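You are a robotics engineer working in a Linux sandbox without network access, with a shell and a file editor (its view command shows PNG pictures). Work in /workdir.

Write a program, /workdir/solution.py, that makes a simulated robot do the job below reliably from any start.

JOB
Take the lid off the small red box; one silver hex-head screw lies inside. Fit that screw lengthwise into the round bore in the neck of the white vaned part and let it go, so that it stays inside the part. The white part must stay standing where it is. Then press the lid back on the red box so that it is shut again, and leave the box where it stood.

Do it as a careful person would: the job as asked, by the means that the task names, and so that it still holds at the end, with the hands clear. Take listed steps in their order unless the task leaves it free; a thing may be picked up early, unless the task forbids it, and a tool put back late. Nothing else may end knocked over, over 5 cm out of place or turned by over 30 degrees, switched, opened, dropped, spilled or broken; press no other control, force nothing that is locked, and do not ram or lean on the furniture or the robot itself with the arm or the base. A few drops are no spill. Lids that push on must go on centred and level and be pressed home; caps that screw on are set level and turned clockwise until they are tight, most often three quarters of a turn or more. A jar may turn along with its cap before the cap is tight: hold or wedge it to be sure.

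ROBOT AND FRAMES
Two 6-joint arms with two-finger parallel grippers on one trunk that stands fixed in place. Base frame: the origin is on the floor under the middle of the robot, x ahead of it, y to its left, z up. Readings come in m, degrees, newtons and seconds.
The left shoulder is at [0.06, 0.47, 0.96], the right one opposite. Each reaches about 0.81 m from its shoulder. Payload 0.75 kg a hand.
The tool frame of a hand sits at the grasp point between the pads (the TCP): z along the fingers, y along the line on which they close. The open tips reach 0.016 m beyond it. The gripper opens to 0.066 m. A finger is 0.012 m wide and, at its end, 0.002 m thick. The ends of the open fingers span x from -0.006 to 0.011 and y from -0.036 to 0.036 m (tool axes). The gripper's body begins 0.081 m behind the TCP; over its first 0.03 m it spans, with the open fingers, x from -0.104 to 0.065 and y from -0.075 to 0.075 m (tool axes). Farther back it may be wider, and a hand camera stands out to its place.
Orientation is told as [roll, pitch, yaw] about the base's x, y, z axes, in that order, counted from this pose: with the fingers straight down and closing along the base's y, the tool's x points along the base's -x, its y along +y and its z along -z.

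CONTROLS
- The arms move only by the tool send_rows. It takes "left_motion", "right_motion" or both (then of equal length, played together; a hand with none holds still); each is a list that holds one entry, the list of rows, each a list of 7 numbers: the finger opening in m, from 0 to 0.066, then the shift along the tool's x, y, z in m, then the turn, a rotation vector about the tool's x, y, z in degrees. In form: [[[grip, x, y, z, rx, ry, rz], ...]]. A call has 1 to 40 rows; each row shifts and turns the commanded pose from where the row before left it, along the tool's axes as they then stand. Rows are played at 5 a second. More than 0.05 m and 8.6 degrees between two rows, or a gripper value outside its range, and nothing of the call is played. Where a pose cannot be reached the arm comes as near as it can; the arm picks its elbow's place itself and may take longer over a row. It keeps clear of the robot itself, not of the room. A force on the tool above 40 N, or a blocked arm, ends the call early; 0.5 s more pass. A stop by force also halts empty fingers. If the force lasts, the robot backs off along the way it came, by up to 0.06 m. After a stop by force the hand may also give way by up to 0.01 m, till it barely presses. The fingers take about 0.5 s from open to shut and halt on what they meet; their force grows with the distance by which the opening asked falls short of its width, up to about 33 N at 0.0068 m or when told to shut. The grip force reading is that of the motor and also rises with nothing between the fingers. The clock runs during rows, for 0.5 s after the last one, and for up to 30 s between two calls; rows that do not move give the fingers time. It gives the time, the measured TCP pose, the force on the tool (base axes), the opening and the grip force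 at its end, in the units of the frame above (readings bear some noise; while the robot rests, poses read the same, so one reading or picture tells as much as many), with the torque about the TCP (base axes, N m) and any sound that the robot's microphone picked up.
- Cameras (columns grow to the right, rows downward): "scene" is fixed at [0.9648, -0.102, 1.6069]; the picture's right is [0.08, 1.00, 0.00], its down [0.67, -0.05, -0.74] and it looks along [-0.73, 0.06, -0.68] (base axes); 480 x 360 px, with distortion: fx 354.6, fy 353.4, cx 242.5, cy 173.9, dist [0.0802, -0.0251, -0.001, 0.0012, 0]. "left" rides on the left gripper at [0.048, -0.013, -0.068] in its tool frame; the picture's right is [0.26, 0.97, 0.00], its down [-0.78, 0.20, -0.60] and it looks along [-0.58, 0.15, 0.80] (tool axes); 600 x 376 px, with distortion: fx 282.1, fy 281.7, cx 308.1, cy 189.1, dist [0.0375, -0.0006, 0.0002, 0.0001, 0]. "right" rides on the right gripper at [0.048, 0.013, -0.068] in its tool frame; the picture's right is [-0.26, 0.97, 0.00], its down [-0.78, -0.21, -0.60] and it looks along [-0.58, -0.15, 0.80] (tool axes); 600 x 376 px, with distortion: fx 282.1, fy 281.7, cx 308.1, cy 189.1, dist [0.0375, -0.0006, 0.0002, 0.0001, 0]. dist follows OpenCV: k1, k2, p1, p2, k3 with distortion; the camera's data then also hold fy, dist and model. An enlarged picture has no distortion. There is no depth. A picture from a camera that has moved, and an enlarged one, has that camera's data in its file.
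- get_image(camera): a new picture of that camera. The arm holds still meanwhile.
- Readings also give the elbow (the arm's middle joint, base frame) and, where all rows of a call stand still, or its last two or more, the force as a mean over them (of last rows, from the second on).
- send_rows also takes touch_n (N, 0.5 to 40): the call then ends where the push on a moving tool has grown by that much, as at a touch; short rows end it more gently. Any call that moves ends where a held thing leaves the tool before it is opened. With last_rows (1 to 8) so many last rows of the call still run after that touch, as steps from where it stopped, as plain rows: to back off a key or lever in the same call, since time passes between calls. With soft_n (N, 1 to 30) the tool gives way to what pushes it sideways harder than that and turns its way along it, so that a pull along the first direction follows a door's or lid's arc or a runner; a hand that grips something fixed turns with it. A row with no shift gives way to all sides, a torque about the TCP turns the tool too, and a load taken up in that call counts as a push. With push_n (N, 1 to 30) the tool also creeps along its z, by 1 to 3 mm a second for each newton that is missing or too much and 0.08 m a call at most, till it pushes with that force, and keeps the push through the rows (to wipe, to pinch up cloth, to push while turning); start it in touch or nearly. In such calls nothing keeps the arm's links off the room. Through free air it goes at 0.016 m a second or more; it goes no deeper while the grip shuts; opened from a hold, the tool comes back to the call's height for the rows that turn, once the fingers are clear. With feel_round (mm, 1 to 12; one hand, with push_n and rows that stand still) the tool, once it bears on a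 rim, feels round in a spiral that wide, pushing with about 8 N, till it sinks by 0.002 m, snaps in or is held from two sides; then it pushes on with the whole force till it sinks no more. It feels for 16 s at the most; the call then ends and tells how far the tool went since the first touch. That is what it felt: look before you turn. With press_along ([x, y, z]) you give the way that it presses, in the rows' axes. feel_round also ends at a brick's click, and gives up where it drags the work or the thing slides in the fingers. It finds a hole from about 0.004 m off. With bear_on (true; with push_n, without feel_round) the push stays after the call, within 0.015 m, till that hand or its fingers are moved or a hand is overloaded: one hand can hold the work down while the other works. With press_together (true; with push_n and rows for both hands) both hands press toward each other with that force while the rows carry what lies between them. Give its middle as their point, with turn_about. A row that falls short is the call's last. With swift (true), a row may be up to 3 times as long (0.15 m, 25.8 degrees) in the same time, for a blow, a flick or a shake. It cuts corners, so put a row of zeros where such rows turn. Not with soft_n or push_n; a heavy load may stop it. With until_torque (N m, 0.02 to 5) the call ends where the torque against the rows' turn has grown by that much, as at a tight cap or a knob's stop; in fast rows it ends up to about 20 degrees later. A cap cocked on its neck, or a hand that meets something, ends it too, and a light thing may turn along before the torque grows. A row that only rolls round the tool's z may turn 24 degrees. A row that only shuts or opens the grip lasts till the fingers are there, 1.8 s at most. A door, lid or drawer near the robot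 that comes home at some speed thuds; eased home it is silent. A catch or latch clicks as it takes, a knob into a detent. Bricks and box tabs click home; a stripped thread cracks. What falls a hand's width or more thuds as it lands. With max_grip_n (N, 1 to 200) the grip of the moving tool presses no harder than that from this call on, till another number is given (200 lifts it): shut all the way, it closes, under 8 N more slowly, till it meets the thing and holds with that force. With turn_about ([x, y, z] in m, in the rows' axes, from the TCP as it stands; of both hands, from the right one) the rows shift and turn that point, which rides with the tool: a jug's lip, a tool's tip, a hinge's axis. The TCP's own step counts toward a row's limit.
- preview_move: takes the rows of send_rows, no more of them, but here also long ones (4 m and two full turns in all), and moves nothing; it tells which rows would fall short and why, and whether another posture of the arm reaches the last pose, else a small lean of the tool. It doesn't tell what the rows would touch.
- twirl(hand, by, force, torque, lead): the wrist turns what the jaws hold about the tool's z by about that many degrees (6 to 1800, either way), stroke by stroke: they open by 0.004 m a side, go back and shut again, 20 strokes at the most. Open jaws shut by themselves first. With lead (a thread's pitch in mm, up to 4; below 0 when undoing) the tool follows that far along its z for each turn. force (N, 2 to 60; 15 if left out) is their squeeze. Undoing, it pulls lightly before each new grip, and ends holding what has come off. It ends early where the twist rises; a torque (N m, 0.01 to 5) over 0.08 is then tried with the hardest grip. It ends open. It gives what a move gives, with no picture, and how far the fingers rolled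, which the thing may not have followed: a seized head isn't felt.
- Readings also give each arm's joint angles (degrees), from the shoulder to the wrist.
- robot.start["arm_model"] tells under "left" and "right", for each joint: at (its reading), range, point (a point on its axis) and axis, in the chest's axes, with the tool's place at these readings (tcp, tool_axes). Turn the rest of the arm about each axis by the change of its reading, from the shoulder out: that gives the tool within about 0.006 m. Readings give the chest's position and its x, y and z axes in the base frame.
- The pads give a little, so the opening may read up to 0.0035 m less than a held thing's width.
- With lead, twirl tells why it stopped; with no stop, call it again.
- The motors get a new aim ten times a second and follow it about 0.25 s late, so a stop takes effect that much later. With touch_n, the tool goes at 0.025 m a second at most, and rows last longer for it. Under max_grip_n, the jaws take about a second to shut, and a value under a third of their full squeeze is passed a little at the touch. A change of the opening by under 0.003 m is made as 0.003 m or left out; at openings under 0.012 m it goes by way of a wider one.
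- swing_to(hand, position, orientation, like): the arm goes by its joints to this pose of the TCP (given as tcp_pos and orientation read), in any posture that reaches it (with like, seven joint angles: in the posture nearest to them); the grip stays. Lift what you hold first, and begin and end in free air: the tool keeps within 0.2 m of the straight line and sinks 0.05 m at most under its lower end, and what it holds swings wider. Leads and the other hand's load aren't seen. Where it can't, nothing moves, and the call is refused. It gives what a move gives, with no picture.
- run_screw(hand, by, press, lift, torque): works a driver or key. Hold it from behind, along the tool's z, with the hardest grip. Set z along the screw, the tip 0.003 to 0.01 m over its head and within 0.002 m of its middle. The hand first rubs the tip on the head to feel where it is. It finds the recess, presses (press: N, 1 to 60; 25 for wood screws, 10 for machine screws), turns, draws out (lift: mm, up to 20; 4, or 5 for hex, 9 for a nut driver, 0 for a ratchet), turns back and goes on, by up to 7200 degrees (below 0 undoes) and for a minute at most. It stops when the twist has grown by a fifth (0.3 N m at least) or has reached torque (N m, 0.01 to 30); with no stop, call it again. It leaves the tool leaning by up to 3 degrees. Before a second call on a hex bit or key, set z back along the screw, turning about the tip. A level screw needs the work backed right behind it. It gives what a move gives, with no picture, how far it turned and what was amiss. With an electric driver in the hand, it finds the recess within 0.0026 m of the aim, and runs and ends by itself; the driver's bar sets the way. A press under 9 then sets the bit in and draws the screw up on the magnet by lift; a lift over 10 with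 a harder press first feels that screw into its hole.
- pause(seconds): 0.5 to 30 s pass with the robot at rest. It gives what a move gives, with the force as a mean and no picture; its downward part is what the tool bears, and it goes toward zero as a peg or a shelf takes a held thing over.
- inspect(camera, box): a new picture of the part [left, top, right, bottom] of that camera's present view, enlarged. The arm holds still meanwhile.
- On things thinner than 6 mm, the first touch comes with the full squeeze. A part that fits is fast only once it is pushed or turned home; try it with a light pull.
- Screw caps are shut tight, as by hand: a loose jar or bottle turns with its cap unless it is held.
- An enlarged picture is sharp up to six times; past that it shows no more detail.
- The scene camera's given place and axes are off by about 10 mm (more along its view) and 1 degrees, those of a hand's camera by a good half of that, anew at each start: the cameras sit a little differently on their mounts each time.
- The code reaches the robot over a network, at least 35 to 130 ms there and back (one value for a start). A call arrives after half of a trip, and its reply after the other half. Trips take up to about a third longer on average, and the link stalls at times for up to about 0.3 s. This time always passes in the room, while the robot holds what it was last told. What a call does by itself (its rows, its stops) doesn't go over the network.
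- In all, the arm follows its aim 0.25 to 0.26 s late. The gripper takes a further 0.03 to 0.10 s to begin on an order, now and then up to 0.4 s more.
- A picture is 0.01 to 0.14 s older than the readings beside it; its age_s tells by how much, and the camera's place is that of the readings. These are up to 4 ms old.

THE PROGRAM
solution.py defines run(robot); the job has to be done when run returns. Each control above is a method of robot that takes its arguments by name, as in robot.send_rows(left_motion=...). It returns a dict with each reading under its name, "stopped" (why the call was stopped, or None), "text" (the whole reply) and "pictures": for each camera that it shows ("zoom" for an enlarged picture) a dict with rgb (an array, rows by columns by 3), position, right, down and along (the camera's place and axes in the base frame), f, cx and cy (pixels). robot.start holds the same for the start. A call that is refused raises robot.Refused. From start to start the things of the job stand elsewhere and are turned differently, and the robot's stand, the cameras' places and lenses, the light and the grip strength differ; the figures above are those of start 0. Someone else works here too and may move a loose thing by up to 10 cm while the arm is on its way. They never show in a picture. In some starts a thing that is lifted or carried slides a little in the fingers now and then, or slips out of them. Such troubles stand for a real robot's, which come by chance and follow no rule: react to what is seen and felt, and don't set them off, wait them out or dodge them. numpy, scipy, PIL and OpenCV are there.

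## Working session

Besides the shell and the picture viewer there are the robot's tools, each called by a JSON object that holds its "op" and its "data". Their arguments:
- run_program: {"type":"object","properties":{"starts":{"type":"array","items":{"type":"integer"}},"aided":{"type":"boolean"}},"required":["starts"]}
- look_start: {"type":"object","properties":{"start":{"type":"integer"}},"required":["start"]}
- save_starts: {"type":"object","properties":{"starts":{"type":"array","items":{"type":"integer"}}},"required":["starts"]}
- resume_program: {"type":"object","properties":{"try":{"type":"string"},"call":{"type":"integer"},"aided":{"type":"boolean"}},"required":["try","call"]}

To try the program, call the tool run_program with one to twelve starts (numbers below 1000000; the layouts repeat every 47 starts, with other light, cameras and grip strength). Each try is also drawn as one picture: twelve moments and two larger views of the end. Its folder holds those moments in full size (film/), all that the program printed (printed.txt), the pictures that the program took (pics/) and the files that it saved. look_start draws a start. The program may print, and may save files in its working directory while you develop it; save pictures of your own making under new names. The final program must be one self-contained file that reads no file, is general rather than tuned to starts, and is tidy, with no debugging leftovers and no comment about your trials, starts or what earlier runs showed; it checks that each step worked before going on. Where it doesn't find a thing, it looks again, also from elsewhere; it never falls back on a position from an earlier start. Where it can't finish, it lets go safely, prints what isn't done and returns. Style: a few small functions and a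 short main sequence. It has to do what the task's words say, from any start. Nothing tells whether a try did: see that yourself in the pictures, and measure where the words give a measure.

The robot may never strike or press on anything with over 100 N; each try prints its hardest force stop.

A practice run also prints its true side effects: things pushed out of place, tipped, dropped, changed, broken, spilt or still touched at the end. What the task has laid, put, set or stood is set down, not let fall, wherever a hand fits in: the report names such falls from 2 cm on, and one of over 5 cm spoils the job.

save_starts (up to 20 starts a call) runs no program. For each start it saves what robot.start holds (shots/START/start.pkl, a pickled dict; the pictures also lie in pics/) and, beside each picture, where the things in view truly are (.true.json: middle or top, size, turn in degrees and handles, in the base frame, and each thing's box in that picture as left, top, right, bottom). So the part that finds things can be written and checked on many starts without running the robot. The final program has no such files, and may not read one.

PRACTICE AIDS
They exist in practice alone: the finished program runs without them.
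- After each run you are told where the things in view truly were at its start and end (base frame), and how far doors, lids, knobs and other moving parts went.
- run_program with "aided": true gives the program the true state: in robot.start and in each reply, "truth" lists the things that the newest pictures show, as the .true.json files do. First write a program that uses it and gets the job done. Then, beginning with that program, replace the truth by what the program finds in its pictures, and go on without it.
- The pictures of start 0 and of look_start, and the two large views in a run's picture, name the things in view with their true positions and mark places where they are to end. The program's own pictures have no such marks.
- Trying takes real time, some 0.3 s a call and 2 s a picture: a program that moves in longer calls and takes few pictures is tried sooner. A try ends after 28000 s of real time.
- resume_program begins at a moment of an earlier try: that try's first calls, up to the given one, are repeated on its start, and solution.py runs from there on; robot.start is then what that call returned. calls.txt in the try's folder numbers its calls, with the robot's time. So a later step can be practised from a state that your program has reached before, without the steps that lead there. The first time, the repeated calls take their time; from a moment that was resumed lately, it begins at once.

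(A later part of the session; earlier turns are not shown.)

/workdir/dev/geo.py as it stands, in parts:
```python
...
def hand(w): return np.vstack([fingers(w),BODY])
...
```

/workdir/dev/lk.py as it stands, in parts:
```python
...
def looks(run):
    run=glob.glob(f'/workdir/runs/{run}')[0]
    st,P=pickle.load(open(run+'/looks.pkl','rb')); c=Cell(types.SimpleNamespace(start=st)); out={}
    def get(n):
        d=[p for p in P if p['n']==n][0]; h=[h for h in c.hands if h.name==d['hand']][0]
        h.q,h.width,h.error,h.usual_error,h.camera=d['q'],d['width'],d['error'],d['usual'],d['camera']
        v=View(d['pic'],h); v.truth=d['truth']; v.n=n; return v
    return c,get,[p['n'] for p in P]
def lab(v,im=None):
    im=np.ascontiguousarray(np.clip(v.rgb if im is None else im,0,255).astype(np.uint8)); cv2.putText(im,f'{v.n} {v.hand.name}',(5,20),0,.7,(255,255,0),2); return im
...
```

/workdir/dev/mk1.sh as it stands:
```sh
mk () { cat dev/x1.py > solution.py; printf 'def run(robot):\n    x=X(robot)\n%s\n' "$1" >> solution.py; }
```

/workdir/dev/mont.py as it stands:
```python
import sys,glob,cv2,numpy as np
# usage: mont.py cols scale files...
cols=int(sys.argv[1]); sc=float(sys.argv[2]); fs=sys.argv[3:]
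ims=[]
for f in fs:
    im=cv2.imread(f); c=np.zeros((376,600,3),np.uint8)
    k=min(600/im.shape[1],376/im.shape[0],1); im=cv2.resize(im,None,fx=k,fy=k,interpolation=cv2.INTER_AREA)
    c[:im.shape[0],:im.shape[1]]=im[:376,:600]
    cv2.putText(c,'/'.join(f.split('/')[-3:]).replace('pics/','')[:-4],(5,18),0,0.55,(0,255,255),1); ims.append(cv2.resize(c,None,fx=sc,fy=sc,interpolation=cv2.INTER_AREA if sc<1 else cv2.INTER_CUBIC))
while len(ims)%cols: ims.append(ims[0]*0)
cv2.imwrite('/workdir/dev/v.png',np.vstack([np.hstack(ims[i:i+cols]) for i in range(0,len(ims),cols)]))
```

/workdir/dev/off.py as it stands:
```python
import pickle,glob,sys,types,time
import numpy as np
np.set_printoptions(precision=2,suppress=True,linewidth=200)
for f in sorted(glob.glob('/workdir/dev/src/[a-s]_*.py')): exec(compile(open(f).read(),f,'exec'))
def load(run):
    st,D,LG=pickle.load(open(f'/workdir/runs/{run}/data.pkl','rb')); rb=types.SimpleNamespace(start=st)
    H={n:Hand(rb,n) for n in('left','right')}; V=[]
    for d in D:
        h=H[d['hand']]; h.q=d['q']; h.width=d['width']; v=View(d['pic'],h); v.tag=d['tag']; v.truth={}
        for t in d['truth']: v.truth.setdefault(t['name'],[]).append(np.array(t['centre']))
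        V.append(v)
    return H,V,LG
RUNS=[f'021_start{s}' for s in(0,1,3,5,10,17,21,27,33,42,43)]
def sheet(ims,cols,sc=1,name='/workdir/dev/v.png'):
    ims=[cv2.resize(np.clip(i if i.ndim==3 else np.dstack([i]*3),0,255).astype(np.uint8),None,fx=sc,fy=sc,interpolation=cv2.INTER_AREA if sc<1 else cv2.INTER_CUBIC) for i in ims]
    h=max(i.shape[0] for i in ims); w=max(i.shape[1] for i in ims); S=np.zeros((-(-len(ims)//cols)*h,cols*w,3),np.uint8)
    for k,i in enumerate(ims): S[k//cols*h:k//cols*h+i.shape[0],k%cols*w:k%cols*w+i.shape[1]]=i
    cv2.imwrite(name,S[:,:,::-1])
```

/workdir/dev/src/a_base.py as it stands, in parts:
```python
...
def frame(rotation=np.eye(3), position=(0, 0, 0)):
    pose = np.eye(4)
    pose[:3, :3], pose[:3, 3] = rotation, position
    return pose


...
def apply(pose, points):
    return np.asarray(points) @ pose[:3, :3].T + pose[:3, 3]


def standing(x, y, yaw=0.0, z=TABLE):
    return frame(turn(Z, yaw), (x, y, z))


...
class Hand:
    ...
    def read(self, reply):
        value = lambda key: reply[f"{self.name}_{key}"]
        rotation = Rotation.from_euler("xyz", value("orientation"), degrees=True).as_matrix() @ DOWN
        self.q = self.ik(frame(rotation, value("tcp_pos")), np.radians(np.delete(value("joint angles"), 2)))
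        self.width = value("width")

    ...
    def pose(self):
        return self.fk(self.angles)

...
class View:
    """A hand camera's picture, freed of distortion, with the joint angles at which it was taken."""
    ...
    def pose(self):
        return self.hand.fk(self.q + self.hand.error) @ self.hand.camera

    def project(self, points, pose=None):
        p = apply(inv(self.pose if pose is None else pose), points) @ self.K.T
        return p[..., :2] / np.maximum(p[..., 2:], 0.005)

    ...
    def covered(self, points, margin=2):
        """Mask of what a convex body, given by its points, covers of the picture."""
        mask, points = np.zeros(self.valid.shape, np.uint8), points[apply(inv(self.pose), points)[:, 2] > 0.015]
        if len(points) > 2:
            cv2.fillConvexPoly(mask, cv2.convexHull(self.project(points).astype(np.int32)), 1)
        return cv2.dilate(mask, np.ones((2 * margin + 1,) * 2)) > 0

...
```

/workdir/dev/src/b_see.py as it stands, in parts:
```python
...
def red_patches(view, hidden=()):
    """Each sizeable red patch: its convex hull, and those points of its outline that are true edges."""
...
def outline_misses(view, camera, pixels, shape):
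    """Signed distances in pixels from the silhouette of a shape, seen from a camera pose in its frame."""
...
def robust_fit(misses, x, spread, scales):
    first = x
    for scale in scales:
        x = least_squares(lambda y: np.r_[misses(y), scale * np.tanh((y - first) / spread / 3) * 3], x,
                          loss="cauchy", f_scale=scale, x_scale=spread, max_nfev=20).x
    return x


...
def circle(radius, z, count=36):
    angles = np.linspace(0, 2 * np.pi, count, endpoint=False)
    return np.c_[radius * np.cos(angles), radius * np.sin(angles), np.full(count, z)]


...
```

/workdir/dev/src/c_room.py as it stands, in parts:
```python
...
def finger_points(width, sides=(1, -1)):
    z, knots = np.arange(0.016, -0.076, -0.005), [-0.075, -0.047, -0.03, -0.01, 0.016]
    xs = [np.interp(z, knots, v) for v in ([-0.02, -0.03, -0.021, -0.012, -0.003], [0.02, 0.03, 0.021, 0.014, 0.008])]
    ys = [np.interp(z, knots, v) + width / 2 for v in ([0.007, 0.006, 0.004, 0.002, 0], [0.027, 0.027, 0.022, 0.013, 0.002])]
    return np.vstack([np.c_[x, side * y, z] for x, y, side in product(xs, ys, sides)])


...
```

{"op": "resume_program", "data": {"try": "022_start1", "call": 63, "aided": true}}

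```text
start 1: the program ran to its end; ended at 192 s after 7 calls; force stops 0; side effects: red box is still touched; red box/cap is still touched; picture: runs/081_start1/film.png
truly, at the start (base frame, m): parts box middle [0.38, -0.11, 0.802], turned -90.0 degrees; calibration master middle [0.433, 0.131, 0.86], turned 160.0 degrees; parts box lid middle [0.38, -0.11, 0.835], turned -90.0 degrees; wing nut middle [0.32, 0.24, 0.79], turned -90.0 degrees; swirler casting middle [0.56, -0.135, 0.86], turned 170.0 degrees; swirler casting middle [0.57, 0.005, 0.86], turned -170.0 degrees
truly, at the end (base frame, m): parts box middle [0.388, -0.112, 0.805], turned -90.0 degrees; calibration master middle [0.433, 0.131, 0.86], turned 160.0 degrees; parts box lid middle [0.388, -0.111, 0.838], turned -90.0 degrees; swirler casting middle [0.56, -0.135, 0.86], turned 170.0 degrees; swirler casting middle [0.57, 0.005, 0.86], turned -170.0 degrees; wing nut middle [0.32, 0.24, 0.79], turned -90.0 degrees; blue component rack middle [0.735, -0.185, 0.83], turned -90.0 degrees; swirler casting middle [0.735, -0.308, 0.864], turned 180.0 degrees
1 (0, 0, 0) (0, 0, -8) A [ 0.2 -0.4  0. ] B [-0.6  0.2 -9.4] f [ 2. -1. -1.] [-6. 17.  8.] b(383 -113 803 y-90 t0) l(383 -113 835 y-90 t0)  
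2 (0, 2, 0) (0, 0, 0) A [-0.1 -0.6  0.1] B [-0.4  0.4 -9.2] f [ -6. -11.   1.] [-6. 15.  7.] b(383 -113 803 y-90 t0) l(383 -113 836 y-90 t0)  
3 (0, 2, 0) (0, 0, 0) A [ 0.6 -0.7  1.5] B [-0.3  0.7 -9.1] f [-10. -17.   0.] [-6. 15.  8.] b(383 -114 804 y-90 t0) l(383 -113 837 y-90 t0)  
4 (0, 2, 0) (0, 0, 0) A [ 1.7 -0.7  3. ] B [-0.2  0.7 -9.1] f [-12. -20.  -1.] [-7. 13.  7.] b(384 -114 806 y-90 t1) l(384 -113 838 y-90 t0)  
5 (0, 2, 0) (0, 0, 0) A [2.7 0.1 3.6] B [ 0.5  0.3 -9.4] f [-12. -21.  -1.] [-5. 15.  6.] b(386 -113 806 y-90 t1) l(385 -113 839 y-90 t1)  
6 (0, 2, 0) (0, 0, 0) A [3.4 0.7 2.9] B [ 1.4 -0.1 -9.3] f [-11. -22.   1.] [-4. 14.  5.] b(387 -113 805 y-90 t1) l(386 -112 838 y-90 t1)  
7 (0, 2, 0) (0, 0, 0) A [5.1 1.4 2.5] B [ 2.6 -0.8 -9.7] f [-12. -24.  -1.] [-3. 14.  5.] b(388 -112 805 y-90 t1) l(388 -111 838 y-90 t1)
```

```bash
cd /workdir; . dev/mk1.sh; mk "    if x.go(b=(0,0,12),n=4,pad=1): return
    for i in range(6):
        if x.go(a=(0,2,0),b=(0,1,0),pad=1): return"
```

```text
(no output)
```

{"op": "resume_program", "data": {"try": "022_start1", "call": 63, "aided": true}}

```text
start 1: the program ran to its end; ended at 192 s after 7 calls; force stops 0; side effects: red box is still touched; red box/cap is still touched; picture: runs/082_start1/film.png
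truly, at the start (base frame, m): parts box middle [0.38, -0.11, 0.802], turned -90.0 degrees; calibration master middle [0.433, 0.131, 0.86], turned 160.0 degrees; parts box lid middle [0.38, -0.11, 0.835], turned -90.0 degrees; wing nut middle [0.32, 0.24, 0.79], turned -90.0 degrees; swirler casting middle [0.56, -0.135, 0.86], turned 170.0 degrees; swirler casting middle [0.57, 0.005, 0.86], turned -170.0 degrees
truly, at the end (base frame, m): parts box middle [0.388, -0.112, 0.805], turned -90.0 degrees; calibration master middle [0.433, 0.131, 0.86], turned 160.0 degrees; parts box lid middle [0.387, -0.112, 0.838], turned -90.0 degrees; swirler casting middle [0.56, -0.135, 0.86], turned 170.0 degrees; swirler casting middle [0.57, 0.005, 0.86], turned -170.0 degrees; wing nut middle [0.32, 0.24, 0.79], turned -90.0 degrees; blue component rack middle [0.735, -0.185, 0.83], turned -90.0 degrees; swirler casting middle [0.735, -0.308, 0.864], turned 180.0 degrees
1 (0, 0, 0) (0, 0, 12) A [ 0.1 -0.2  0. ] B [-3.3  0.1 -3.3] f [ 2. -0. -1.] [ 0.  2. -6.] b(383 -113 803 y-90 t0) l(383 -113 835 y-90 t0)  
2 (0, 2, 0) (0, 1, 0) A [ 0.  -0.2  0. ] B [-3.3  0.1 -3.2] f [-5. -8. -0.] [-1.  6. -6.] b(383 -113 803 y-90 t0) l(383 -113 835 y-90 t0)  
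3 (0, 2, 0) (0, 1, 0) A [1.  0.3 2.4] B [-2.9 -0.  -3. ] f [-12. -17.  -1.] [ 0.  5. -5.] b(384 -113 805 y-90 t0) l(384 -113 838 y-90 t0)  
4 (0, 2, 0) (0, 1, 0) A [2.  0.7 3.3] B [-2.8 -0.1 -3.3] f [-12. -20.  -1.] [-2. 10. -4.] b(385 -113 806 y-90 t0) l(385 -112 839 y-90 t0)  
5 (0, 2, 0) (0, 1, 0) A [2.6 0.8 3.1] B [-2.4 -0.3 -3.2] f [-13. -20.  -1.] [-4. 14. -3.] b(385 -112 806 y-90 t1) l(385 -112 839 y-90 t1)  
6 (0, 2, 0) (0, 1, 0) A [3.6 0.9 2.8] B [-1.9 -0.3 -3. ] f [-12. -22.  -0.] [-6. 18. -1.] b(386 -112 805 y-90 t1) l(386 -112 838 y-90 t1)  
7 (0, 2, 0) (0, 1, 0) A [4.6 1.2 2. ] B [-0.6 -0.7 -2.7] f [-12. -24.   0.] [-8. 20. -0.] b(388 -112 805 y-90 t1) l(387 -112 838 y-90 t1)
```

View /workdir/runs/071_start2/film.png

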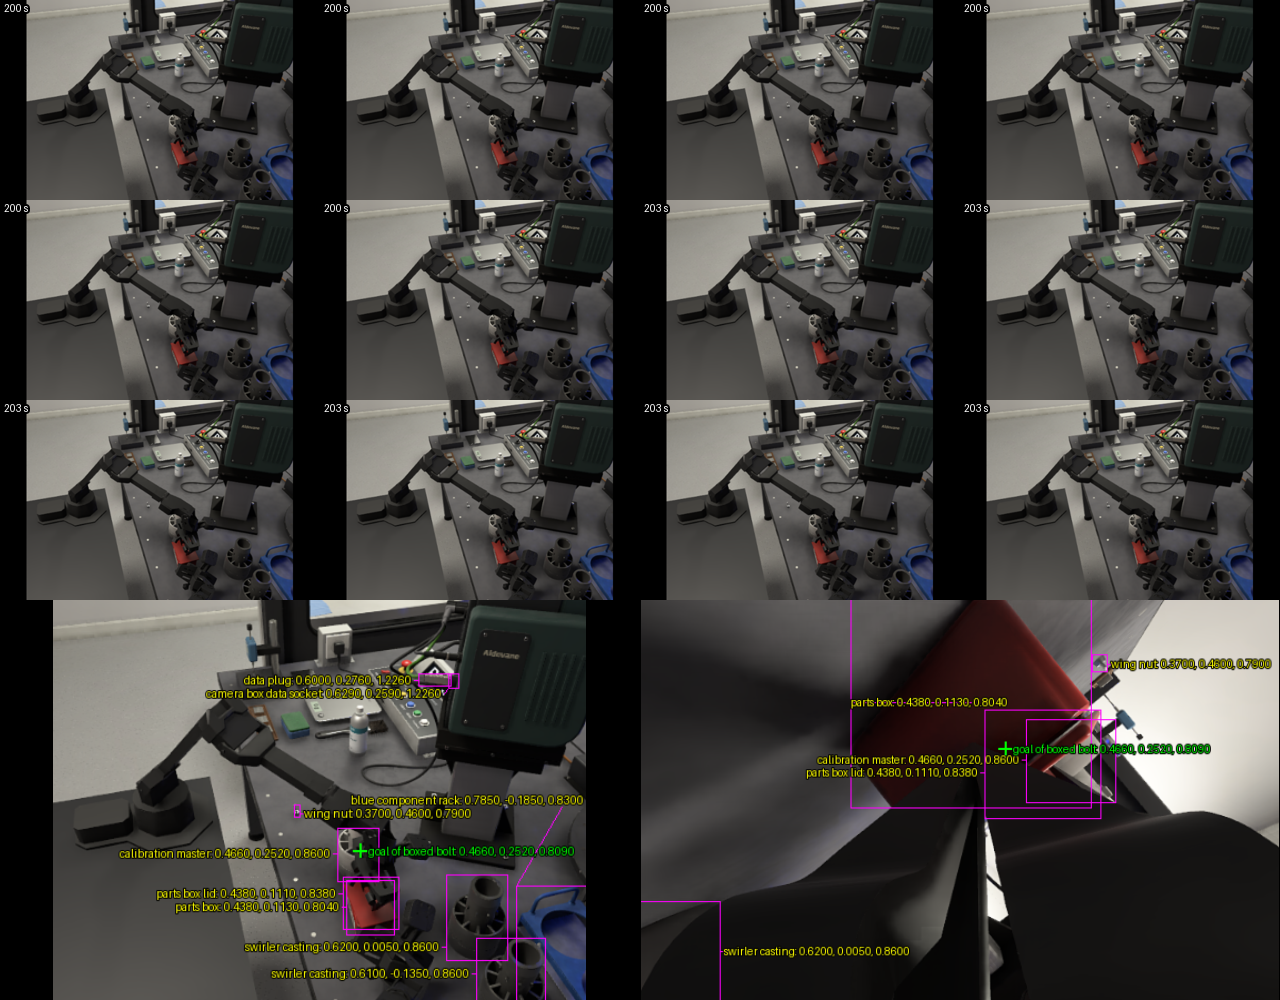

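```bash
cd /workdir; for r in 032 036 037 038 039; do echo "== $r"; cut -c1-190 runs/${r}_start1/printed.txt | sed 's/  */ /g' | head -12; done; echo; cut -c1-170 runs/046_start1/printed.txt | head -16; for s in 0 1 2 3 5 6; do grep -h "plan\|at handle" runs/067_start$s/printed.txt runs/022_start$s/printed.txt 2>/dev/null| cut -c1-120; done
```

```text
== 032
 l (0, 0, 0) r (0, 4, 0) |L [-0.1 -0.4 0.7] [-1.7 9.7 -6.9] |R [ 1.1 -0.4 1.9] [-12.2 -20.1 -1.8] box(384 -113 806 y-90 t1) lid(384 -112 839 y-90 t1) [] 
 l (0, 0, 0) r (0, 4, 0) |L [1.4 0.1 0.8] [-1.5 10.2 -7.7] |R [3.1 0.5 1.3] [-12.5 -24.2 -0.6] box(386 -112 806 y-90 t1) lid(386 -112 839 y-90 t1) [] 
 l (0, 0, 0) r (0, 4, 0) |L [3.3 1.3 1.2] [ 0.3 10.9 -6.5] |R [5.3 1.8 1.2] [-14.2 -26.9 -0.5] box(388 -111 806 y-90 t1) lid(388 -110 838 y-90 t1) [] 
 l (0, 0, 0) r (0, 4, 0) |L [5.1 2.5 1.5] [ 1.4 11.3 -5.7] |R [7.2 3.2 0.3] [-13.2 -29.6 0.1] box(390 -110 805 y-90 t2) lid(390 -109 838 y-90 t2) [] 
 l (0, 0, 0) r (0, 4, 0) |L [4.5 2.7 0.5] [ 0.7 9.4 -6.7] |R [ 6.3 11.3 2.9] [ -0.9 -14. 4.4] box(389 -111 802 y-87 t0) lid(389 -101 840 y-89 t1) ['heard: pop'] 
== 036
 l (0, 0, 0) r (0, 3, 3) |L [-0.6 -0.8 0.8] [-1.1 10.1 -6.7] |R [-0.1 -0.9 1.5] [ -9.1 -16.3 -3.6] box(382 -113 806 y-90 t1) lid(382 -113 839 y-90 t1) [] 
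 l (0, 0, 0) r (0, 3, 3) |L [ 0.3 -0.7 1.4] [-2.1 9.8 -7.2] |R [ 1.9 -0.3 5.7] [-11.1 -20.5 -1.9] box(385 -113 810 y-90 t1) lid(385 -113 843 y-90 t1) [] 
 l (0, 0, 0) r (0, 3, 3) |L [-1.5 -2.5 1.9] [-1.9 8.5 -7.3] |R [ 4.3 4.7 11.8] [ -9.5 -17.6 -0.1] box(391 -115 812 y-79 t10) lid(390 -108 846 y-92 t10) ['heard: pop'] 
== 037
 l (0, -3, 0) r (0, 3, 0) |L [ 2.1 -2. 3.2] [-3.4 16.3 -4.7] |R [ 0.7 -2. 0.2] [-11.4 -19.8 -2.2] box(383 -115 805 y-90 t1) lid(383 -114 838 y-90 t1) [] 
 l (0, -3, 0) r (0, 3, 0) |L [ 3.8 -2.9 4.5] [-6.4 20.4 -2.7] |R [ 3.5 -2.5 1.7] [-13. -24.8 -0.6] box(386 -115 806 y-90 t1) lid(386 -115 839 y-90 t1) [] 
 l (0, 0, -3) r (0, 0, 0) |L [ 4.8 -4. 6. ] [-7.3 23.9 2.5] |R [ 4.7 -3.5 1.8] [-11.1 -25.1 0.3] box(388 -117 806 y-90 t1) lid(387 -116 839 y-90 t1) [] 
 l (0, 0, -3) r (0, 0, 0) |L [ 5.2 -4.5 6.7] [-5.1 19. 3.7] |R [ 5.1 -3.8 1.8] [-10.3 -23.8 0.1] box(388 -117 806 y-90 t1) lid(388 -116 839 y-90 t1) [] 
 l (0, 0, -3) r (0, 0, 0) |L [ 4. -7.2 7.6] [-7.5 19.6 5.3] |R [ 5.9 -2.7 3. ] [ -4.5 -16.6 1.9] box(391 -120 802 y-82 t0) lid(387 -115 841 y-87 t1) ['heard: pop'] 
== 038
 l (0, -3, 0) r (0, 3, 0) |L [ 2.1 -2. 3.2] [-3.4 16.3 -4.7] |R [ 0.7 -2. 0.2] [-11.4 -19.8 -2.2] box(383 -115 805 y-90 t1) lid(383 -114 838 y-90 t1) [] 
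 l (0, -3, 0) r (0, 3, 0) |L [ 3.8 -2.9 4.5] [-6.4 20.4 -2.7] |R [ 3.5 -2.5 1.7] [-13. -24.8 -0.6] box(386 -115 806 y-90 t1) lid(386 -115 839 y-90 t1) [] 
 l (0, 0, 0) r (0, 0, 2) |L [ 4. -3.2 5. ] [-5. 20.6 -2.9] |R [ 4.3 -3.1 1.8] [ -9.4 -21.3 -0.6] box(387 -116 806 y-90 t1) lid(387 -115 839 y-90 t1) [] 
 l (0, 0, 0) r (0, 0, 2) |L [ 4.2 -3.6 5.4] [-4.6 17.5 -3. ] |R [ 4.1 -3. 2.7] [-11.5 -24.2 -1.7] box(387 -116 807 y-90 t1) lid(387 -115 840 y-90 t1) [] 
 l (0, 0, 0) r (0, 0, 2) |L [ 4.4 -3.8 5.9] [-4.2 17.7 -2.8] |R [ 4. -3.3 2.9] [ -4.6 -16.9 -1.8] box(387 -116 807 y-90 t2) lid(387 -116 840 y-90 t2) [] 
 l (0, 0, 0) r (0, 0, 2) |L [ 4.4 -4.1 6.4] [-2.6 15.7 -2.6] |R [ 3.8 -3.5 3.2] [ -9. -19.9 -3.2] box(387 -117 808 y-90 t2) lid(387 -116 840 y-90 t2) [] 
 l (0, 0, 0) r (0, 0, 2) |L [ 4.5 -4.5 6.8] [-2. 14.8 -3.5] |R [ 3.7 -3.8 3.6] [ -6.8 -18.5 -4.2] box(386 -117 808 y-90 t2) lid(386 -116 841 y-90 t2) [] 
 l (0, 0, 0) r (0, 0, 2) |L [ 4.5 -5. 7.1] [-2.2 14.1 -3.4] |R [ 3.2 -4.2 3.9] [ -4.9 -14.9 -4.1] box(386 -118 808 y-90 t2) lid(386 -117 841 y-90 t2) [] 
 l (0, 0, 0) r (0, 0, 2) |L [ 2.6 -6.4 7.4] [-2.2 12.6 -3.1] |R [ 4.4 -2.9 6.5] [ -4.1 -14.8 -0.1] box(388 -120 808 y-84 t6) lid(388 -115 843 y-91 t5) ['heard: pop'] 
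== 039
 l (0, -3, 0) r (0, 3, 0) |L [ 2.1 -2. 3.2] [-3.4 16.3 -4.7] |R [ 0.7 -2. 0.2] [-11.4 -19.8 -2.2] box(383 -115 805 y-90 t1) lid(383 -114 838 y-90 t1) [] 
 l (0, -3, 0) r (0, 3, 0) |L [ 3.8 -2.9 4.5] [-6.4 20.4 -2.7] |R [ 3.5 -2.5 1.7] [-13. -24.8 -0.6] box(386 -115 806 y-90 t1) lid(386 -115 839 y-90 t1) [] 
 l (0, -3, 0) r (0, 3, 0) |L [ 6.1 -6.5 8. ] [-4.8 19.5 1.3] |R [10.5 -3.7 1.7] [ 2.4 -13. 4.6] box(394 -119 805 y-82 t2) lid(393 -116 839 y-90 t2) ['heard: pop'] 

  5 at B(381.0 -112.0 803.0 y-90 t0) L(381.0 -112.0 836.0 y-90 t0) W(433.0 131.0 860.0 y160 t0)
  6 2.0  [-0.  -1.7  1.3] [ 0.6  0.5 -0. ] [ 0.2 -0.1 -0.1] B(382.0 -111.0 803.0 y-90 t0) L(382.0 -111.0 836.0 y-90 t0) W(433.0 131.0 860.0 y160 t0)
  7 4  [ 0.6 -1.3  1.7] [1.2 0.8 0.3] [ 0.3 -0.2  0.1] B(383.0 -111.0 803.0 y-90 t0) L(383.0 -111.0 836.0 y-90 t0) W(433.0 131.0 860.0 y160 t0)
  8 up  [ 0.6 -1.3  1.7] [1.5 0.8 0.6] [ 0.3 -0.3  0.1] B(383.0 -111.0 803.0 y-90 t0) L(383.0 -111.0 836.0 y-90 t0) W(433.0 131.0 860.0 y160 t0)
  9 up  [ 0.6 -1.3  1.7] [1.7 0.7 1.6] [ 0.2 -0.3  0.1] B(383.0 -111.0 804.0 y-90 t0) L(383.0 -111.0 837.0 y-90 t0) W(433.0 131.0 860.0 y160 t0)
 10 up  [ 0.6 -1.3  1.7] [2.  0.7 2.5] [ 0.2 -0.2  0.1] B(383.0 -111.0 805.0 y-90 t0) L(383.0 -111.0 838.0 y-90 t0) W(433.0 131.0 860.0 y160 t0)
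 11 up  [ 0.6 -1.3  1.7] [1.8 0.7 3.5] [ 0.1 -0.2  0.1] B(383.0 -111.0 806.0 y-90 t0) L(383.0 -111.0 839.0 y-90 t0) W(433.0 131.0 860.0 y160 t0)
 12 up  [ 0.6 -1.3  1.7] [2.1 0.6 4.2] [-0.  -0.1  0.1] B(383.0 -111.0 807.0 y-90 t0) L(383.0 -111.0 840.0 y-90 t0) W(433.0 131.0 860.0 y160 t0)
 13 up  [ 0.6 -1.3  1.7] [1.9 0.1 5.3] [-0.  -0.   0.1] B(383.0 -111.0 808.0 y-90 t1) L(383.0 -111.0 841.0 y-90 t0) W(433.0 131.0 860.0 y160 t0)
 14 up  [ 0.6 -1.3  1.7] [2.  0.2 6.1] [-0.1  0.   0.1] B(383.0 -111.0 809.0 y-90 t1) L(383.0 -111.0 842.0 y-90 t1) W(433.0 131.0 860.0 y160 t0)
 15 up  [ 0.6 -1.3  1.7] [2.  0.6 7.2] [-0.2  0.1  0.1] B(383.0 -112.0 810.0 y-90 t1) L(383.0 -111.0 843.0 y-90 t1) W(433.0 131.0 860.0 y160 t0)
 16 up  [ 0.6 -1.3  1.7] [2.  0.2 8.9] [-0.3  0.2  0.1] B(383.0 -112.0 812.0 y-90 t1) L(383.0 -111.0 844.0 y-90 t1) W(433.0 131.0 860.0 y160 t0)
 17 up  [ 0.6 -1.3  1.7] [ 0.9  3.3 16.7] [ 0.5 -0.3  0.2] B(382.0 -114.0 812.0 y-89 t10) L(382.0 -109.0 845.0 y-89 t10) W(433.0 131.0 860.0 y160 t0)
   TEXT 18 heard: pop
 18 up heard: pop [ 0.6 -1.3  1.7] [ 0.9  4.3 18.4] [ 0.8 -0.4  0.1] B(382.0 -115.0 812.0 y-88 t11) L(382.0 -108.0 846.0 y-89 t10) W(433.0 131.0 860.0 y160 t0)
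 47 plan left [0. 0.] 0 [ 38.6  46.5  87.5 -86.  -43.5  89.3]
 54   at handle [ 1.3 -0.8  3.4]
 44 plan right [0. 0.] 0 [ 56.7  40.7 100.7 -12.  -23.7 -26.6]
 52   at handle [-0.3  0.5  0.2]
 46 plan left [0. 0.] 0 [ 41.5  50.5  78.9 -89.2 -41.2  96.1]
 57   at handle [-0.7 -1.9  1.3]
 47 plan right [-0.1  0.1] -1 [ 56.2  63.9  45.3  41.6  24.  -85.8]
 54   at handle [-0.1  0.5  1.3]
 46 plan left [0. 0.] 1 [ 42.1  53.6  72.3  86.4  41.9 -78.6]
 54   at handle [ 1.1 -1.   1.4]
 45 plan left [0. 0.] 0 [ 28.2  40.7 100.7 -87.2 -50.9  79.8]
 49 plan left [0. 0.] 0 [ 28.2  40.7 100.7 -87.2 -50.9  79.8]
 58   at handle [ 1.7 -0.8  1.4]
```

```bash
cd /workdir; . dev/mk1.sh; mk "    if x.go(a=(0,0,24),b=(0,0,28),n=4,pad=1): return
    along=lambda: (x.R(x.B).T@[0,-x.sg,0]).tolist()
    for N in (8,14,18):
        if x.go(b=(0,0,3),n=3,pad=4,only=x.B,push_n=N,press_along=along()): return
    for N in (20,20,21,22,23,24,24,24):
        if x.go(b=(0,0,-3),n=3,pad=1,only=x.B,push_n=N,press_along=along()): return"
```

```text
(no output)
```

{"op": "resume_program", "data": {"try": "067_start5", "call": 64, "aided": true}}

```text
start 5: the program ran to its end; ended at 201 s after 2 calls; force stops 0; side effects: red box/cap is still touched; picture: runs/083_start5/film.png
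truly, at the start (base frame, m): parts box middle [0.43, 0.116, 0.802], turned -90.0 degrees; calibration master middle [0.376, 0.307, 0.86], turned 61.0 degrees; data plug middle [0.6, 0.326, 1.226], turned -120.0 degrees; trigger plug middle [0.609, 0.331, 1.268], turned -120.0 degrees; camera box data socket middle [0.629, 0.309, 1.226], slid to -0.0 (shut 0.0, open 0.0); camera box trigger socket middle [0.637, 0.315, 1.268], slid to 0.0 (shut 0.0, open 0.0); wing nut middle [0.37, 0.466, 0.79], turned -90.0 degrees; parts box lid middle [0.43, 0.116, 0.835], turned -90.0 degrees; scanner box middle [0.755, 0.342, 1.23], turned -120.0 degrees; black scanner lead middle [0.712, 0.547, 0.937]; batch card middle [0.6, -0.67, 0.891], turned -85.0 degrees
truly, at the end (base frame, m): parts box middle [0.434, 0.13, 0.802], turned -88.0 degrees; boxed bolt middle [0.434, 0.145, 0.793], turned -88.0 degrees; calibration master middle [0.376, 0.307, 0.86], turned 61.0 degrees; parts box lid middle [0.438, 0.129, 0.849], turned -89.0 degrees; swirler casting middle [0.62, 0.055, 0.86], turned -170.0 degrees; swirler casting middle [0.61, -0.085, 0.86], turned 170.0 degrees; blue component rack middle [0.785, -0.135, 0.83], turned -90.0 degrees; data plug middle [0.6, 0.326, 1.226], turned -120.0 degrees; camera box data socket middle [0.629, 0.309, 1.226], slid to -0.0 (shut 0.0, open 0.0)
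truly, parts that move: camera box data socket slides from 0 (shut) to 0 (open) mm: -0 at the start, -0 to -0 on the way, -0 at the end; camera box trigger socket slides from 0 (shut) to 0 (open) mm: 0 at the start, 0 to 0 on the way, 0 at the end
1 (0, 0, 24) (0, 0, 28) A [-4.8 -2.   7.5] B [-7.8  3.1  3.4] f [ 0.  3. -9.] [ 11.   8. -10.] b(430 121 811 y-90 t2) l(430 121 844 y-90 t2)  
2 (0, 0, 0) (0, 0, 3) A [  3.4 -10.3  12.9] B [ 5.5 12.8 22.2] f [ 2.  8. -4.] [-16. -27.   4.] b(434 130 802 y-88 t0) l(438 129 849 y-89 t2) heard: pop
```

```bash
cd /workdir; . dev/mk1.sh; mk "    along=lambda: (x.R(x.B).T@[0,-x.sg,0]).tolist()
    for N in (2,3,4,5,6,7,8,8,8,9,10,11,12):
        robot.get_image(camera=x.B)
        if x.go(b=(0,0,0.5),n=1,pad=0,only=x.B,push_n=N,press_along=along()): return"
```

```text
(no output)
```

{"op": "resume_program", "data": {"try": "083_start5", "call": 65, "aided": true}}

```text
start 5: the program ran to its end; ended at 207 s after 20 calls; force stops 0; side effects: red box is still touched; red box/cap is still touched; picture: runs/084_start5/film.png
truly, at the start (base frame, m): parts box middle [0.43, 0.116, 0.802], turned -90.0 degrees; calibration master middle [0.376, 0.307, 0.86], turned 61.0 degrees; data plug middle [0.6, 0.326, 1.226], turned -120.0 degrees; trigger plug middle [0.609, 0.331, 1.268], turned -120.0 degrees; camera box data socket middle [0.629, 0.309, 1.226], slid to -0.0 (shut 0.0, open 0.0); camera box trigger socket middle [0.637, 0.315, 1.268], slid to 0.0 (shut 0.0, open 0.0); wing nut middle [0.37, 0.466, 0.79], turned -90.0 degrees; parts box lid middle [0.43, 0.116, 0.835], turned -90.0 degrees; scanner box middle [0.755, 0.342, 1.23], turned -120.0 degrees; black scanner lead middle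 [0.712, 0.547, 0.937]; batch card middle [0.6, -0.67, 0.891], turned -85.0 degrees
truly, at the end (base frame, m): parts box middle [0.437, 0.13, 0.812], turned -89.0 degrees; calibration master middle [0.376, 0.307, 0.86], turned 61.0 degrees; parts box lid middle [0.438, 0.129, 0.848], turned -89.0 degrees; swirler casting middle [0.62, 0.055, 0.86], turned -170.0 degrees; swirler casting middle [0.61, -0.085, 0.86], turned 170.0 degrees; blue component rack middle [0.785, -0.135, 0.83], turned -90.0 degrees; data plug middle [0.6, 0.326, 1.226], turned -120.0 degrees
truly, parts that move: camera box data socket slides from 0 (shut) to 0 (open) mm: -0 at the start, -0 to -0 on the way, -0 at the end; camera box trigger socket slides from 0 (shut) to 0 (open) mm: 0 at the start, 0 to 0 on the way, 0 at the end
1 (0, 0, 0) (0, 0, 0.5) A [0.2 0.1 0.4] B [ 0.1 -0.1  0.2] f [ 1.  2. -9.] [ 9.  6. -9.] b(430 121 812 y-90 t2) l(431 121 845 y-90 t2)  
2 (0, 0, 0) (0, 0, 0.5) A [0.5 0.3 1. ] B [-0.1 -0.3  0.2] f [ 1.  1. -9.] [ 6.  2. -9.] b(430 121 812 y-90 t2) l(431 120 845 y-90 t2)  
3 (0, 0, 0) (0, 0, 0.5) A [0.8 0.2 1.4] B [0.2 0.  1. ] f [ 1.  1. -9.] [-2. -7. -6.] b(431 121 813 y-90 t2) l(431 121 846 y-90 t2)  
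4 (0, 0, 0) (0, 0, 0.5) A [ 2.  -1.2  1.7] B [2.6 1.3 4. ] f [ 2.  1. -8.] [ -4. -10.  -5.] b(432 123 813 y-90 t2) l(432 122 846 y-90 t2)  
5 (0, 0, 0) (0, 0, 0.5) A [ 2.9 -2.2  2.1] B [3.9 2.2 6.2] f [ 3.  2. -8.] [ -6. -12.  -3.] b(433 124 813 y-90 t2) l(433 123 846 y-90 t2)  
6 (0, 0, 0) (0, 0, 0.5) A [ 4.1 -3.7  2.6] B [6.1 3.6 9. ] f [ 4.  2. -7.] [ -6. -14.  -3.] b(434 125 814 y-90 t2) l(434 124 847 y-90 t2)  
7 (0, 0, 0) (0, 0, 0.5) A [ 5.9 -5.8  2.7] B [ 9.3  5.7 13.7] f [ 5.  3. -7.] [ -8. -18.   1.] b(436 128 814 y-89 t2) l(436 127 847 y-89 t2)  
8 (0, 0, 0) (0, 0, 0.5) A [ 6.8 -7.2  3.1] B [11.6  6.9 16.1] f [ 6.  3. -6.] [-10. -20.   2.] b(437 129 814 y-89 t2) l(437 128 847 y-89 t2)  
9 (0, 0, 0) (0, 0, 0.5) A [ 7.2 -7.7  3.4] B [12.1  7.4 17.2] f [ 6.  4. -6.] [-10. -20.   2.] b(437 130 815 y-89 t2) l(438 128 847 y-89 t2)  
10 (0, 0, 0) (0, 0, 0.5) A [ 7.4 -7.6  3.8] B [12.   8.1 17.4] f [ 5.  4. -6.] [-11. -22.   2.] b(437 130 812 y-89 t1) l(438 129 848 y-89 t2) heard: pop
```

```bash
cd /workdir; ls runs/084_start5/pics | grep png | tr '\n' ' '; python3 dev/mont.py 2 1 $(ls runs/084_start5/pics/*.png | sed -n '1p;6p;9p;10p')
```

```text
090_right.png 092_right.png 094_right.png 096_right.png 098_right.png 100_right.png 102_right.png 104_right.png 106_right.png 108_right.png 
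```

View /workdir/dev/v.png

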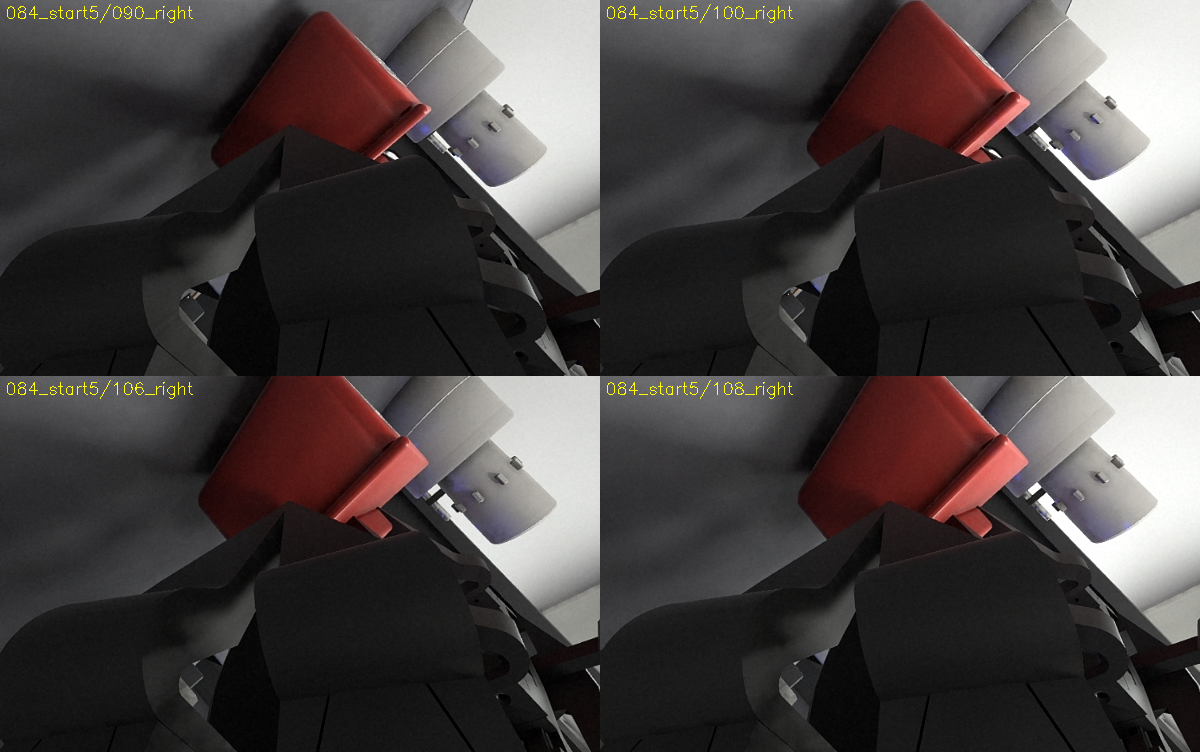

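```bash
cd /workdir; . dev/mk1.sh; mk "    along=lambda: (x.R(x.B).T@[0,-x.sg,0]).tolist()
    if x.go(a=(0,0,6),b=(0,0,8),n=2,pad=1): return
    for N in (4,6,8,8,8,8):
        if x.go(b=(0,0,3),n=3,pad=0,only=x.B,push_n=N,press_along=along()): return
    for i in range(8):
        if x.go(a=(0,1,3),b=(0,0,-2),n=2,pad=0): return"
```

```text
(no output)
```

{"op": "resume_program", "data": {"try": "067_start3", "call": 70, "aided": true}}

```text
start 3: the program ran to its end; ended at 195 s after 2 calls; force stops 1, the hardest at 40 N; side effects: red box was pushed out of place; red box is still touched; red box/cap is still touched; picture: runs/085_start3/film.png
truly, at the start (base frame, m): parts box middle [0.48, -0.289, 0.802], turned -90.0 degrees; calibration master middle [0.512, 0.006, 0.86], turned -34.0 degrees; parts box lid middle [0.48, -0.289, 0.835], turned -90.0 degrees; green data cable middle [0.654, 0.291, 1.241]; grey trigger cable middle [0.654, 0.282, 1.27]; data plug middle [0.65, 0.226, 1.226], turned -120.0 degrees; trigger plug middle [0.659, 0.231, 1.268], turned -120.0 degrees
truly, at the end (base frame, m): parts box middle [0.432, -0.236, 0.804], turned -89.0 degrees; calibration master middle [0.512, 0.006, 0.86], turned -34.0 degrees; parts box lid middle [0.432, -0.236, 0.837], turned -89.0 degrees; wing nut middle [0.42, 0.061, 0.79], turned -90.0 degrees; swirler casting middle [0.66, -0.185, 0.86], turned 170.0 degrees; swirler casting middle [0.67, -0.045, 0.86], turned -170.0 degrees; blue component rack middle [0.835, -0.235, 0.83], turned -90.0 degrees; swirler casting middle [0.835, -0.358, 0.864], turned 180.0 degrees
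1 (0, 0, 6) (0, 0, 8) A [-1.5 -1.8  0.4] B [-3.   1.8  3. ] f [-5. -7. -2.] [  7.  -5. -10.] b(430 -233 803 y-89 t1) l(430 -232 836 y-89 t1)  
2 (0, 0, 0) (0, 0, 3) A [ 0.7 -5.2  1.4] B [-2.6  4.4 12. ] f [-4. -3. -1.] [ 1. -1.  0.] b(432 -237 804 y-89 t1) l(432 -236 837 y-89 t1)  stopped in row 3 (left hand): the force on the tool passed its limit at 40 N (the readings are from after the stop); the commanded pose is now the measured one
```

{"op": "resume_program", "data": {"try": "022_start1", "call": 63, "aided": true}}

```text
start 1: the program ran to its end; ended at 188 s after 3 calls; force stops 0; side effects: red box is still touched; red box/cap is still touched; picture: runs/086_start1/film.png
truly, at the start (base frame, m): parts box middle [0.38, -0.11, 0.802], turned -90.0 degrees; calibration master middle [0.433, 0.131, 0.86], turned 160.0 degrees; parts box lid middle [0.38, -0.11, 0.835], turned -90.0 degrees; wing nut middle [0.32, 0.24, 0.79], turned -90.0 degrees; swirler casting middle [0.56, -0.135, 0.86], turned 170.0 degrees; swirler casting middle [0.57, 0.005, 0.86], turned -170.0 degrees
truly, at the end (base frame, m): parts box middle [0.385, -0.12, 0.803], turned -89.0 degrees; calibration master middle [0.433, 0.131, 0.86], turned 160.0 degrees; parts box lid middle [0.385, -0.119, 0.837], turned -90.0 degrees; swirler casting middle [0.56, -0.135, 0.86], turned 170.0 degrees; swirler casting middle [0.57, 0.005, 0.86], turned -170.0 degrees; wing nut middle [0.32, 0.24, 0.79], turned -90.0 degrees; blue component rack middle [0.735, -0.185, 0.83], turned -90.0 degrees; swirler casting middle [0.735, -0.308, 0.864], turned 180.0 degrees
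1 (0, 0, 6) (0, 0, 8) A [-1.4 -1.1  0.9] B [-3.4  1.2 -1.7] f [-4. -6. -5.] [-3.  7. -2.] b(381 -114 803 y-90 t1) l(381 -114 836 y-90 t1)  
2 (0, 0, 0) (0, 0, 3) A [-0.2 -3.   1.3] B [-0.8  3.7  0.4] f [ 0. -5. -3.] [-6. 16.  0.] b(382 -116 804 y-90 t1) l(382 -116 837 y-90 t1)  
3 (0, 0, 0) (0, 0, 3) A [ 2.3 -5.7  1.6] B [3.  7.1 4.6] f [-0. -7. -1.] [-8. 22.  1.] b(385 -120 803 y-89 t0) l(385 -119 837 y-90 t1) heard: pop
```

```bash
cd /workdir; cat dev/lk.py | head -40; cat runs/084_start5/pics/108_right.json | cut -c1-600
```

```text
def note(*a): print(*a)
exec(open('/workdir/dev/off.py').read())
def looks(run):
    run=glob.glob(f'/workdir/runs/{run}')[0]
    st,P=pickle.load(open(run+'/looks.pkl','rb')); c=Cell(types.SimpleNamespace(start=st)); out={}
    def get(n):
        d=[p for p in P if p['n']==n][0]; h=[h for h in c.hands if h.name==d['hand']][0]
        h.q,h.width,h.error,h.usual_error,h.camera=d['q'],d['width'],d['error'],d['usual'],d['camera']
        v=View(d['pic'],h); v.truth=d['truth']; v.n=n; return v
    return c,get,[p['n'] for p in P]
def lab(v,im=None):
    im=np.ascontiguousarray(np.clip(v.rgb if im is None else im,0,255).astype(np.uint8)); cv2.putText(im,f'{v.n} {v.hand.name}',(5,20),0,.7,(255,255,0),2); return im
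if __name__=='__main__':
    c,get,ns=looks(sys.argv[1]); print(ns)
    sel=[n for n in ns if int(sys.argv[2])<=n<=int(sys.argv[3])]
    sheet([lab(get(n)) for n in sel],3,float(sys.argv[4]) if len(sys.argv)>4 else .75)
{"position": [0.4345, -0.0222, 0.8485], "right": [-0.5766, 0.4447, 0.6855], "down": [0.5839, -0.3626, 0.7263], "along": [0.5716, 0.819, -0.0506], "f": 282.1, "cx": 308.1, "cy": 189.1, "fy": 281.7, "dist": [0.0375, -0.0006, 0.0002, 0.0001, 0], "model": "radial", "age_s": 0.02}
```

```bash
cd /workdir; cat > dev/tipfit.py <<'E'
import sys,json
sys.argv=sys.argv[:1]+sys.argv[1:]
src=open('/workdir/dev/lk.py').read().split("if __name__")[0]; exec(src)
from PIL import Image
def tipfit(base,png,box,show=None):
    c,get,ns=looks(base); name='left' if 'left' in png else 'right'
    v0=[v for v in map(get,ns) if v.hand.name==name][-1]; h=v0.hand
    p=json.load(open(png[:-3]+'json')); p['rgb']=np.array(Image.open(png).convert('RGB')); h.width=0.0
    v=View(p,h)
    v.clear=lambda bodies=(): v.valid & ~cv2.dilate((v.rgb.max(2)<48).astype(np.uint8)*v.covered(apply(v.pose@inv(h.camera),finger_points(0.004)),8),np.ones((5,5))).astype(bool)
    px=max(red_patches(v),key=lambda q:cv2.contourArea(q[0]))[1]
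    B=standing(box[0]/1e3,box[1]/1e3,box[3]+90,box[2]/1e3-.0225)
    place=lambda x: B@frame(cv2.Rodrigues(x[3:])[0],x[:3])
    m=lambda x: outline_misses(v,inv(place(x))@v.pose,px,SHUT_BOX)
    x=robust_fit(m,np.zeros(6),np.array([.01]*3+[.03]*3),(20,5,2,.7))
    T=inv(place(x))@v.pose@inv(h.camera)
    C=apply(T,np.array([[8,2,17.2],[8,-2,17.2],[-1.9,2,17.2],[-1.9,-2,17.2]])/1e3)*1e3
    print(png[-24:],'fit',np.round(x[:3]*1e3,1),np.round(np.degrees(x[3:]),1),np.round(np.percentile(abs(m(x)),[50,80]),2),'\n corners',np.round(C,1).tolist(),'\n axes',np.round(T[:3,:3].T,2).tolist())
    im=lab.__wrapped__(v) if 0 else np.ascontiguousarray(np.clip(v.rgb*1.6,0,255).astype(np.uint8))
    for part in SHUT_BOX:
        for q in v.project(apply(place(x),part)): cv2.circle(im,tuple(np.int32(q)),1,(0,255,0),-1)
    for q in px: cv2.circle(im,tuple(np.int32(q)),1,(0,128,255),-1)
    for q in v.project(apply(place(x),C/1e3)): cv2.circle(im,tuple(np.int32(q)),2,(255,255,0),-1)
    return im
if __name__=='__main__':
    ims=[tipfit('022_start1','/workdir/runs/035_start1/pics/100_left.png',(384,-114,804,-90)),
         tipfit('067_start5','/workdir/runs/084_start5/pics/108_right.png',(437,130,815,-89))]
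    sheet(ims,2,1)
E
python3 dev/tipfit.py
```

```text
start1/pics/100_left.png fit [-0.   1.2 10.7] [-3.7 -1.6  0.9] [0.35 0.88] 
 corners [[2.4, 64.5, 26.4], [-1.0, 64.1, 24.3], [-0.9, 58.1, 33.2], [-4.3, 57.6, 31.1]] 
 axes [[0.33, 0.65, -0.69], [0.85, 0.11, 0.51], [0.4, -0.75, -0.52]]Traceback (most recent call last):
  File "/workdir/dev/tipfit.py", line 27, in <module>
    tipfit('067_start5','/workdir/runs/084_start5/pics/108_right.png',(437,130,815,-89))]
    ~~~~~~^^^^^^^^^^^^^^^^^^^^^^^^^^^^^^^^^^^^^^^^^^^^^^^^^^^^^^^^^^^^^^^^^^^^^^^^^^^^^^
  File "/workdir/dev/tipfit.py", line 6, in tipfit
    c,get,ns=looks(base); name='left' if 'left' in png else 'right'
             ~~~~~^^^^^^
  File "<string>", line 5, in looks
FileNotFoundError: [Errno 2] No such file or directory: '/workdir/runs/067_start5/looks.pkl'
```

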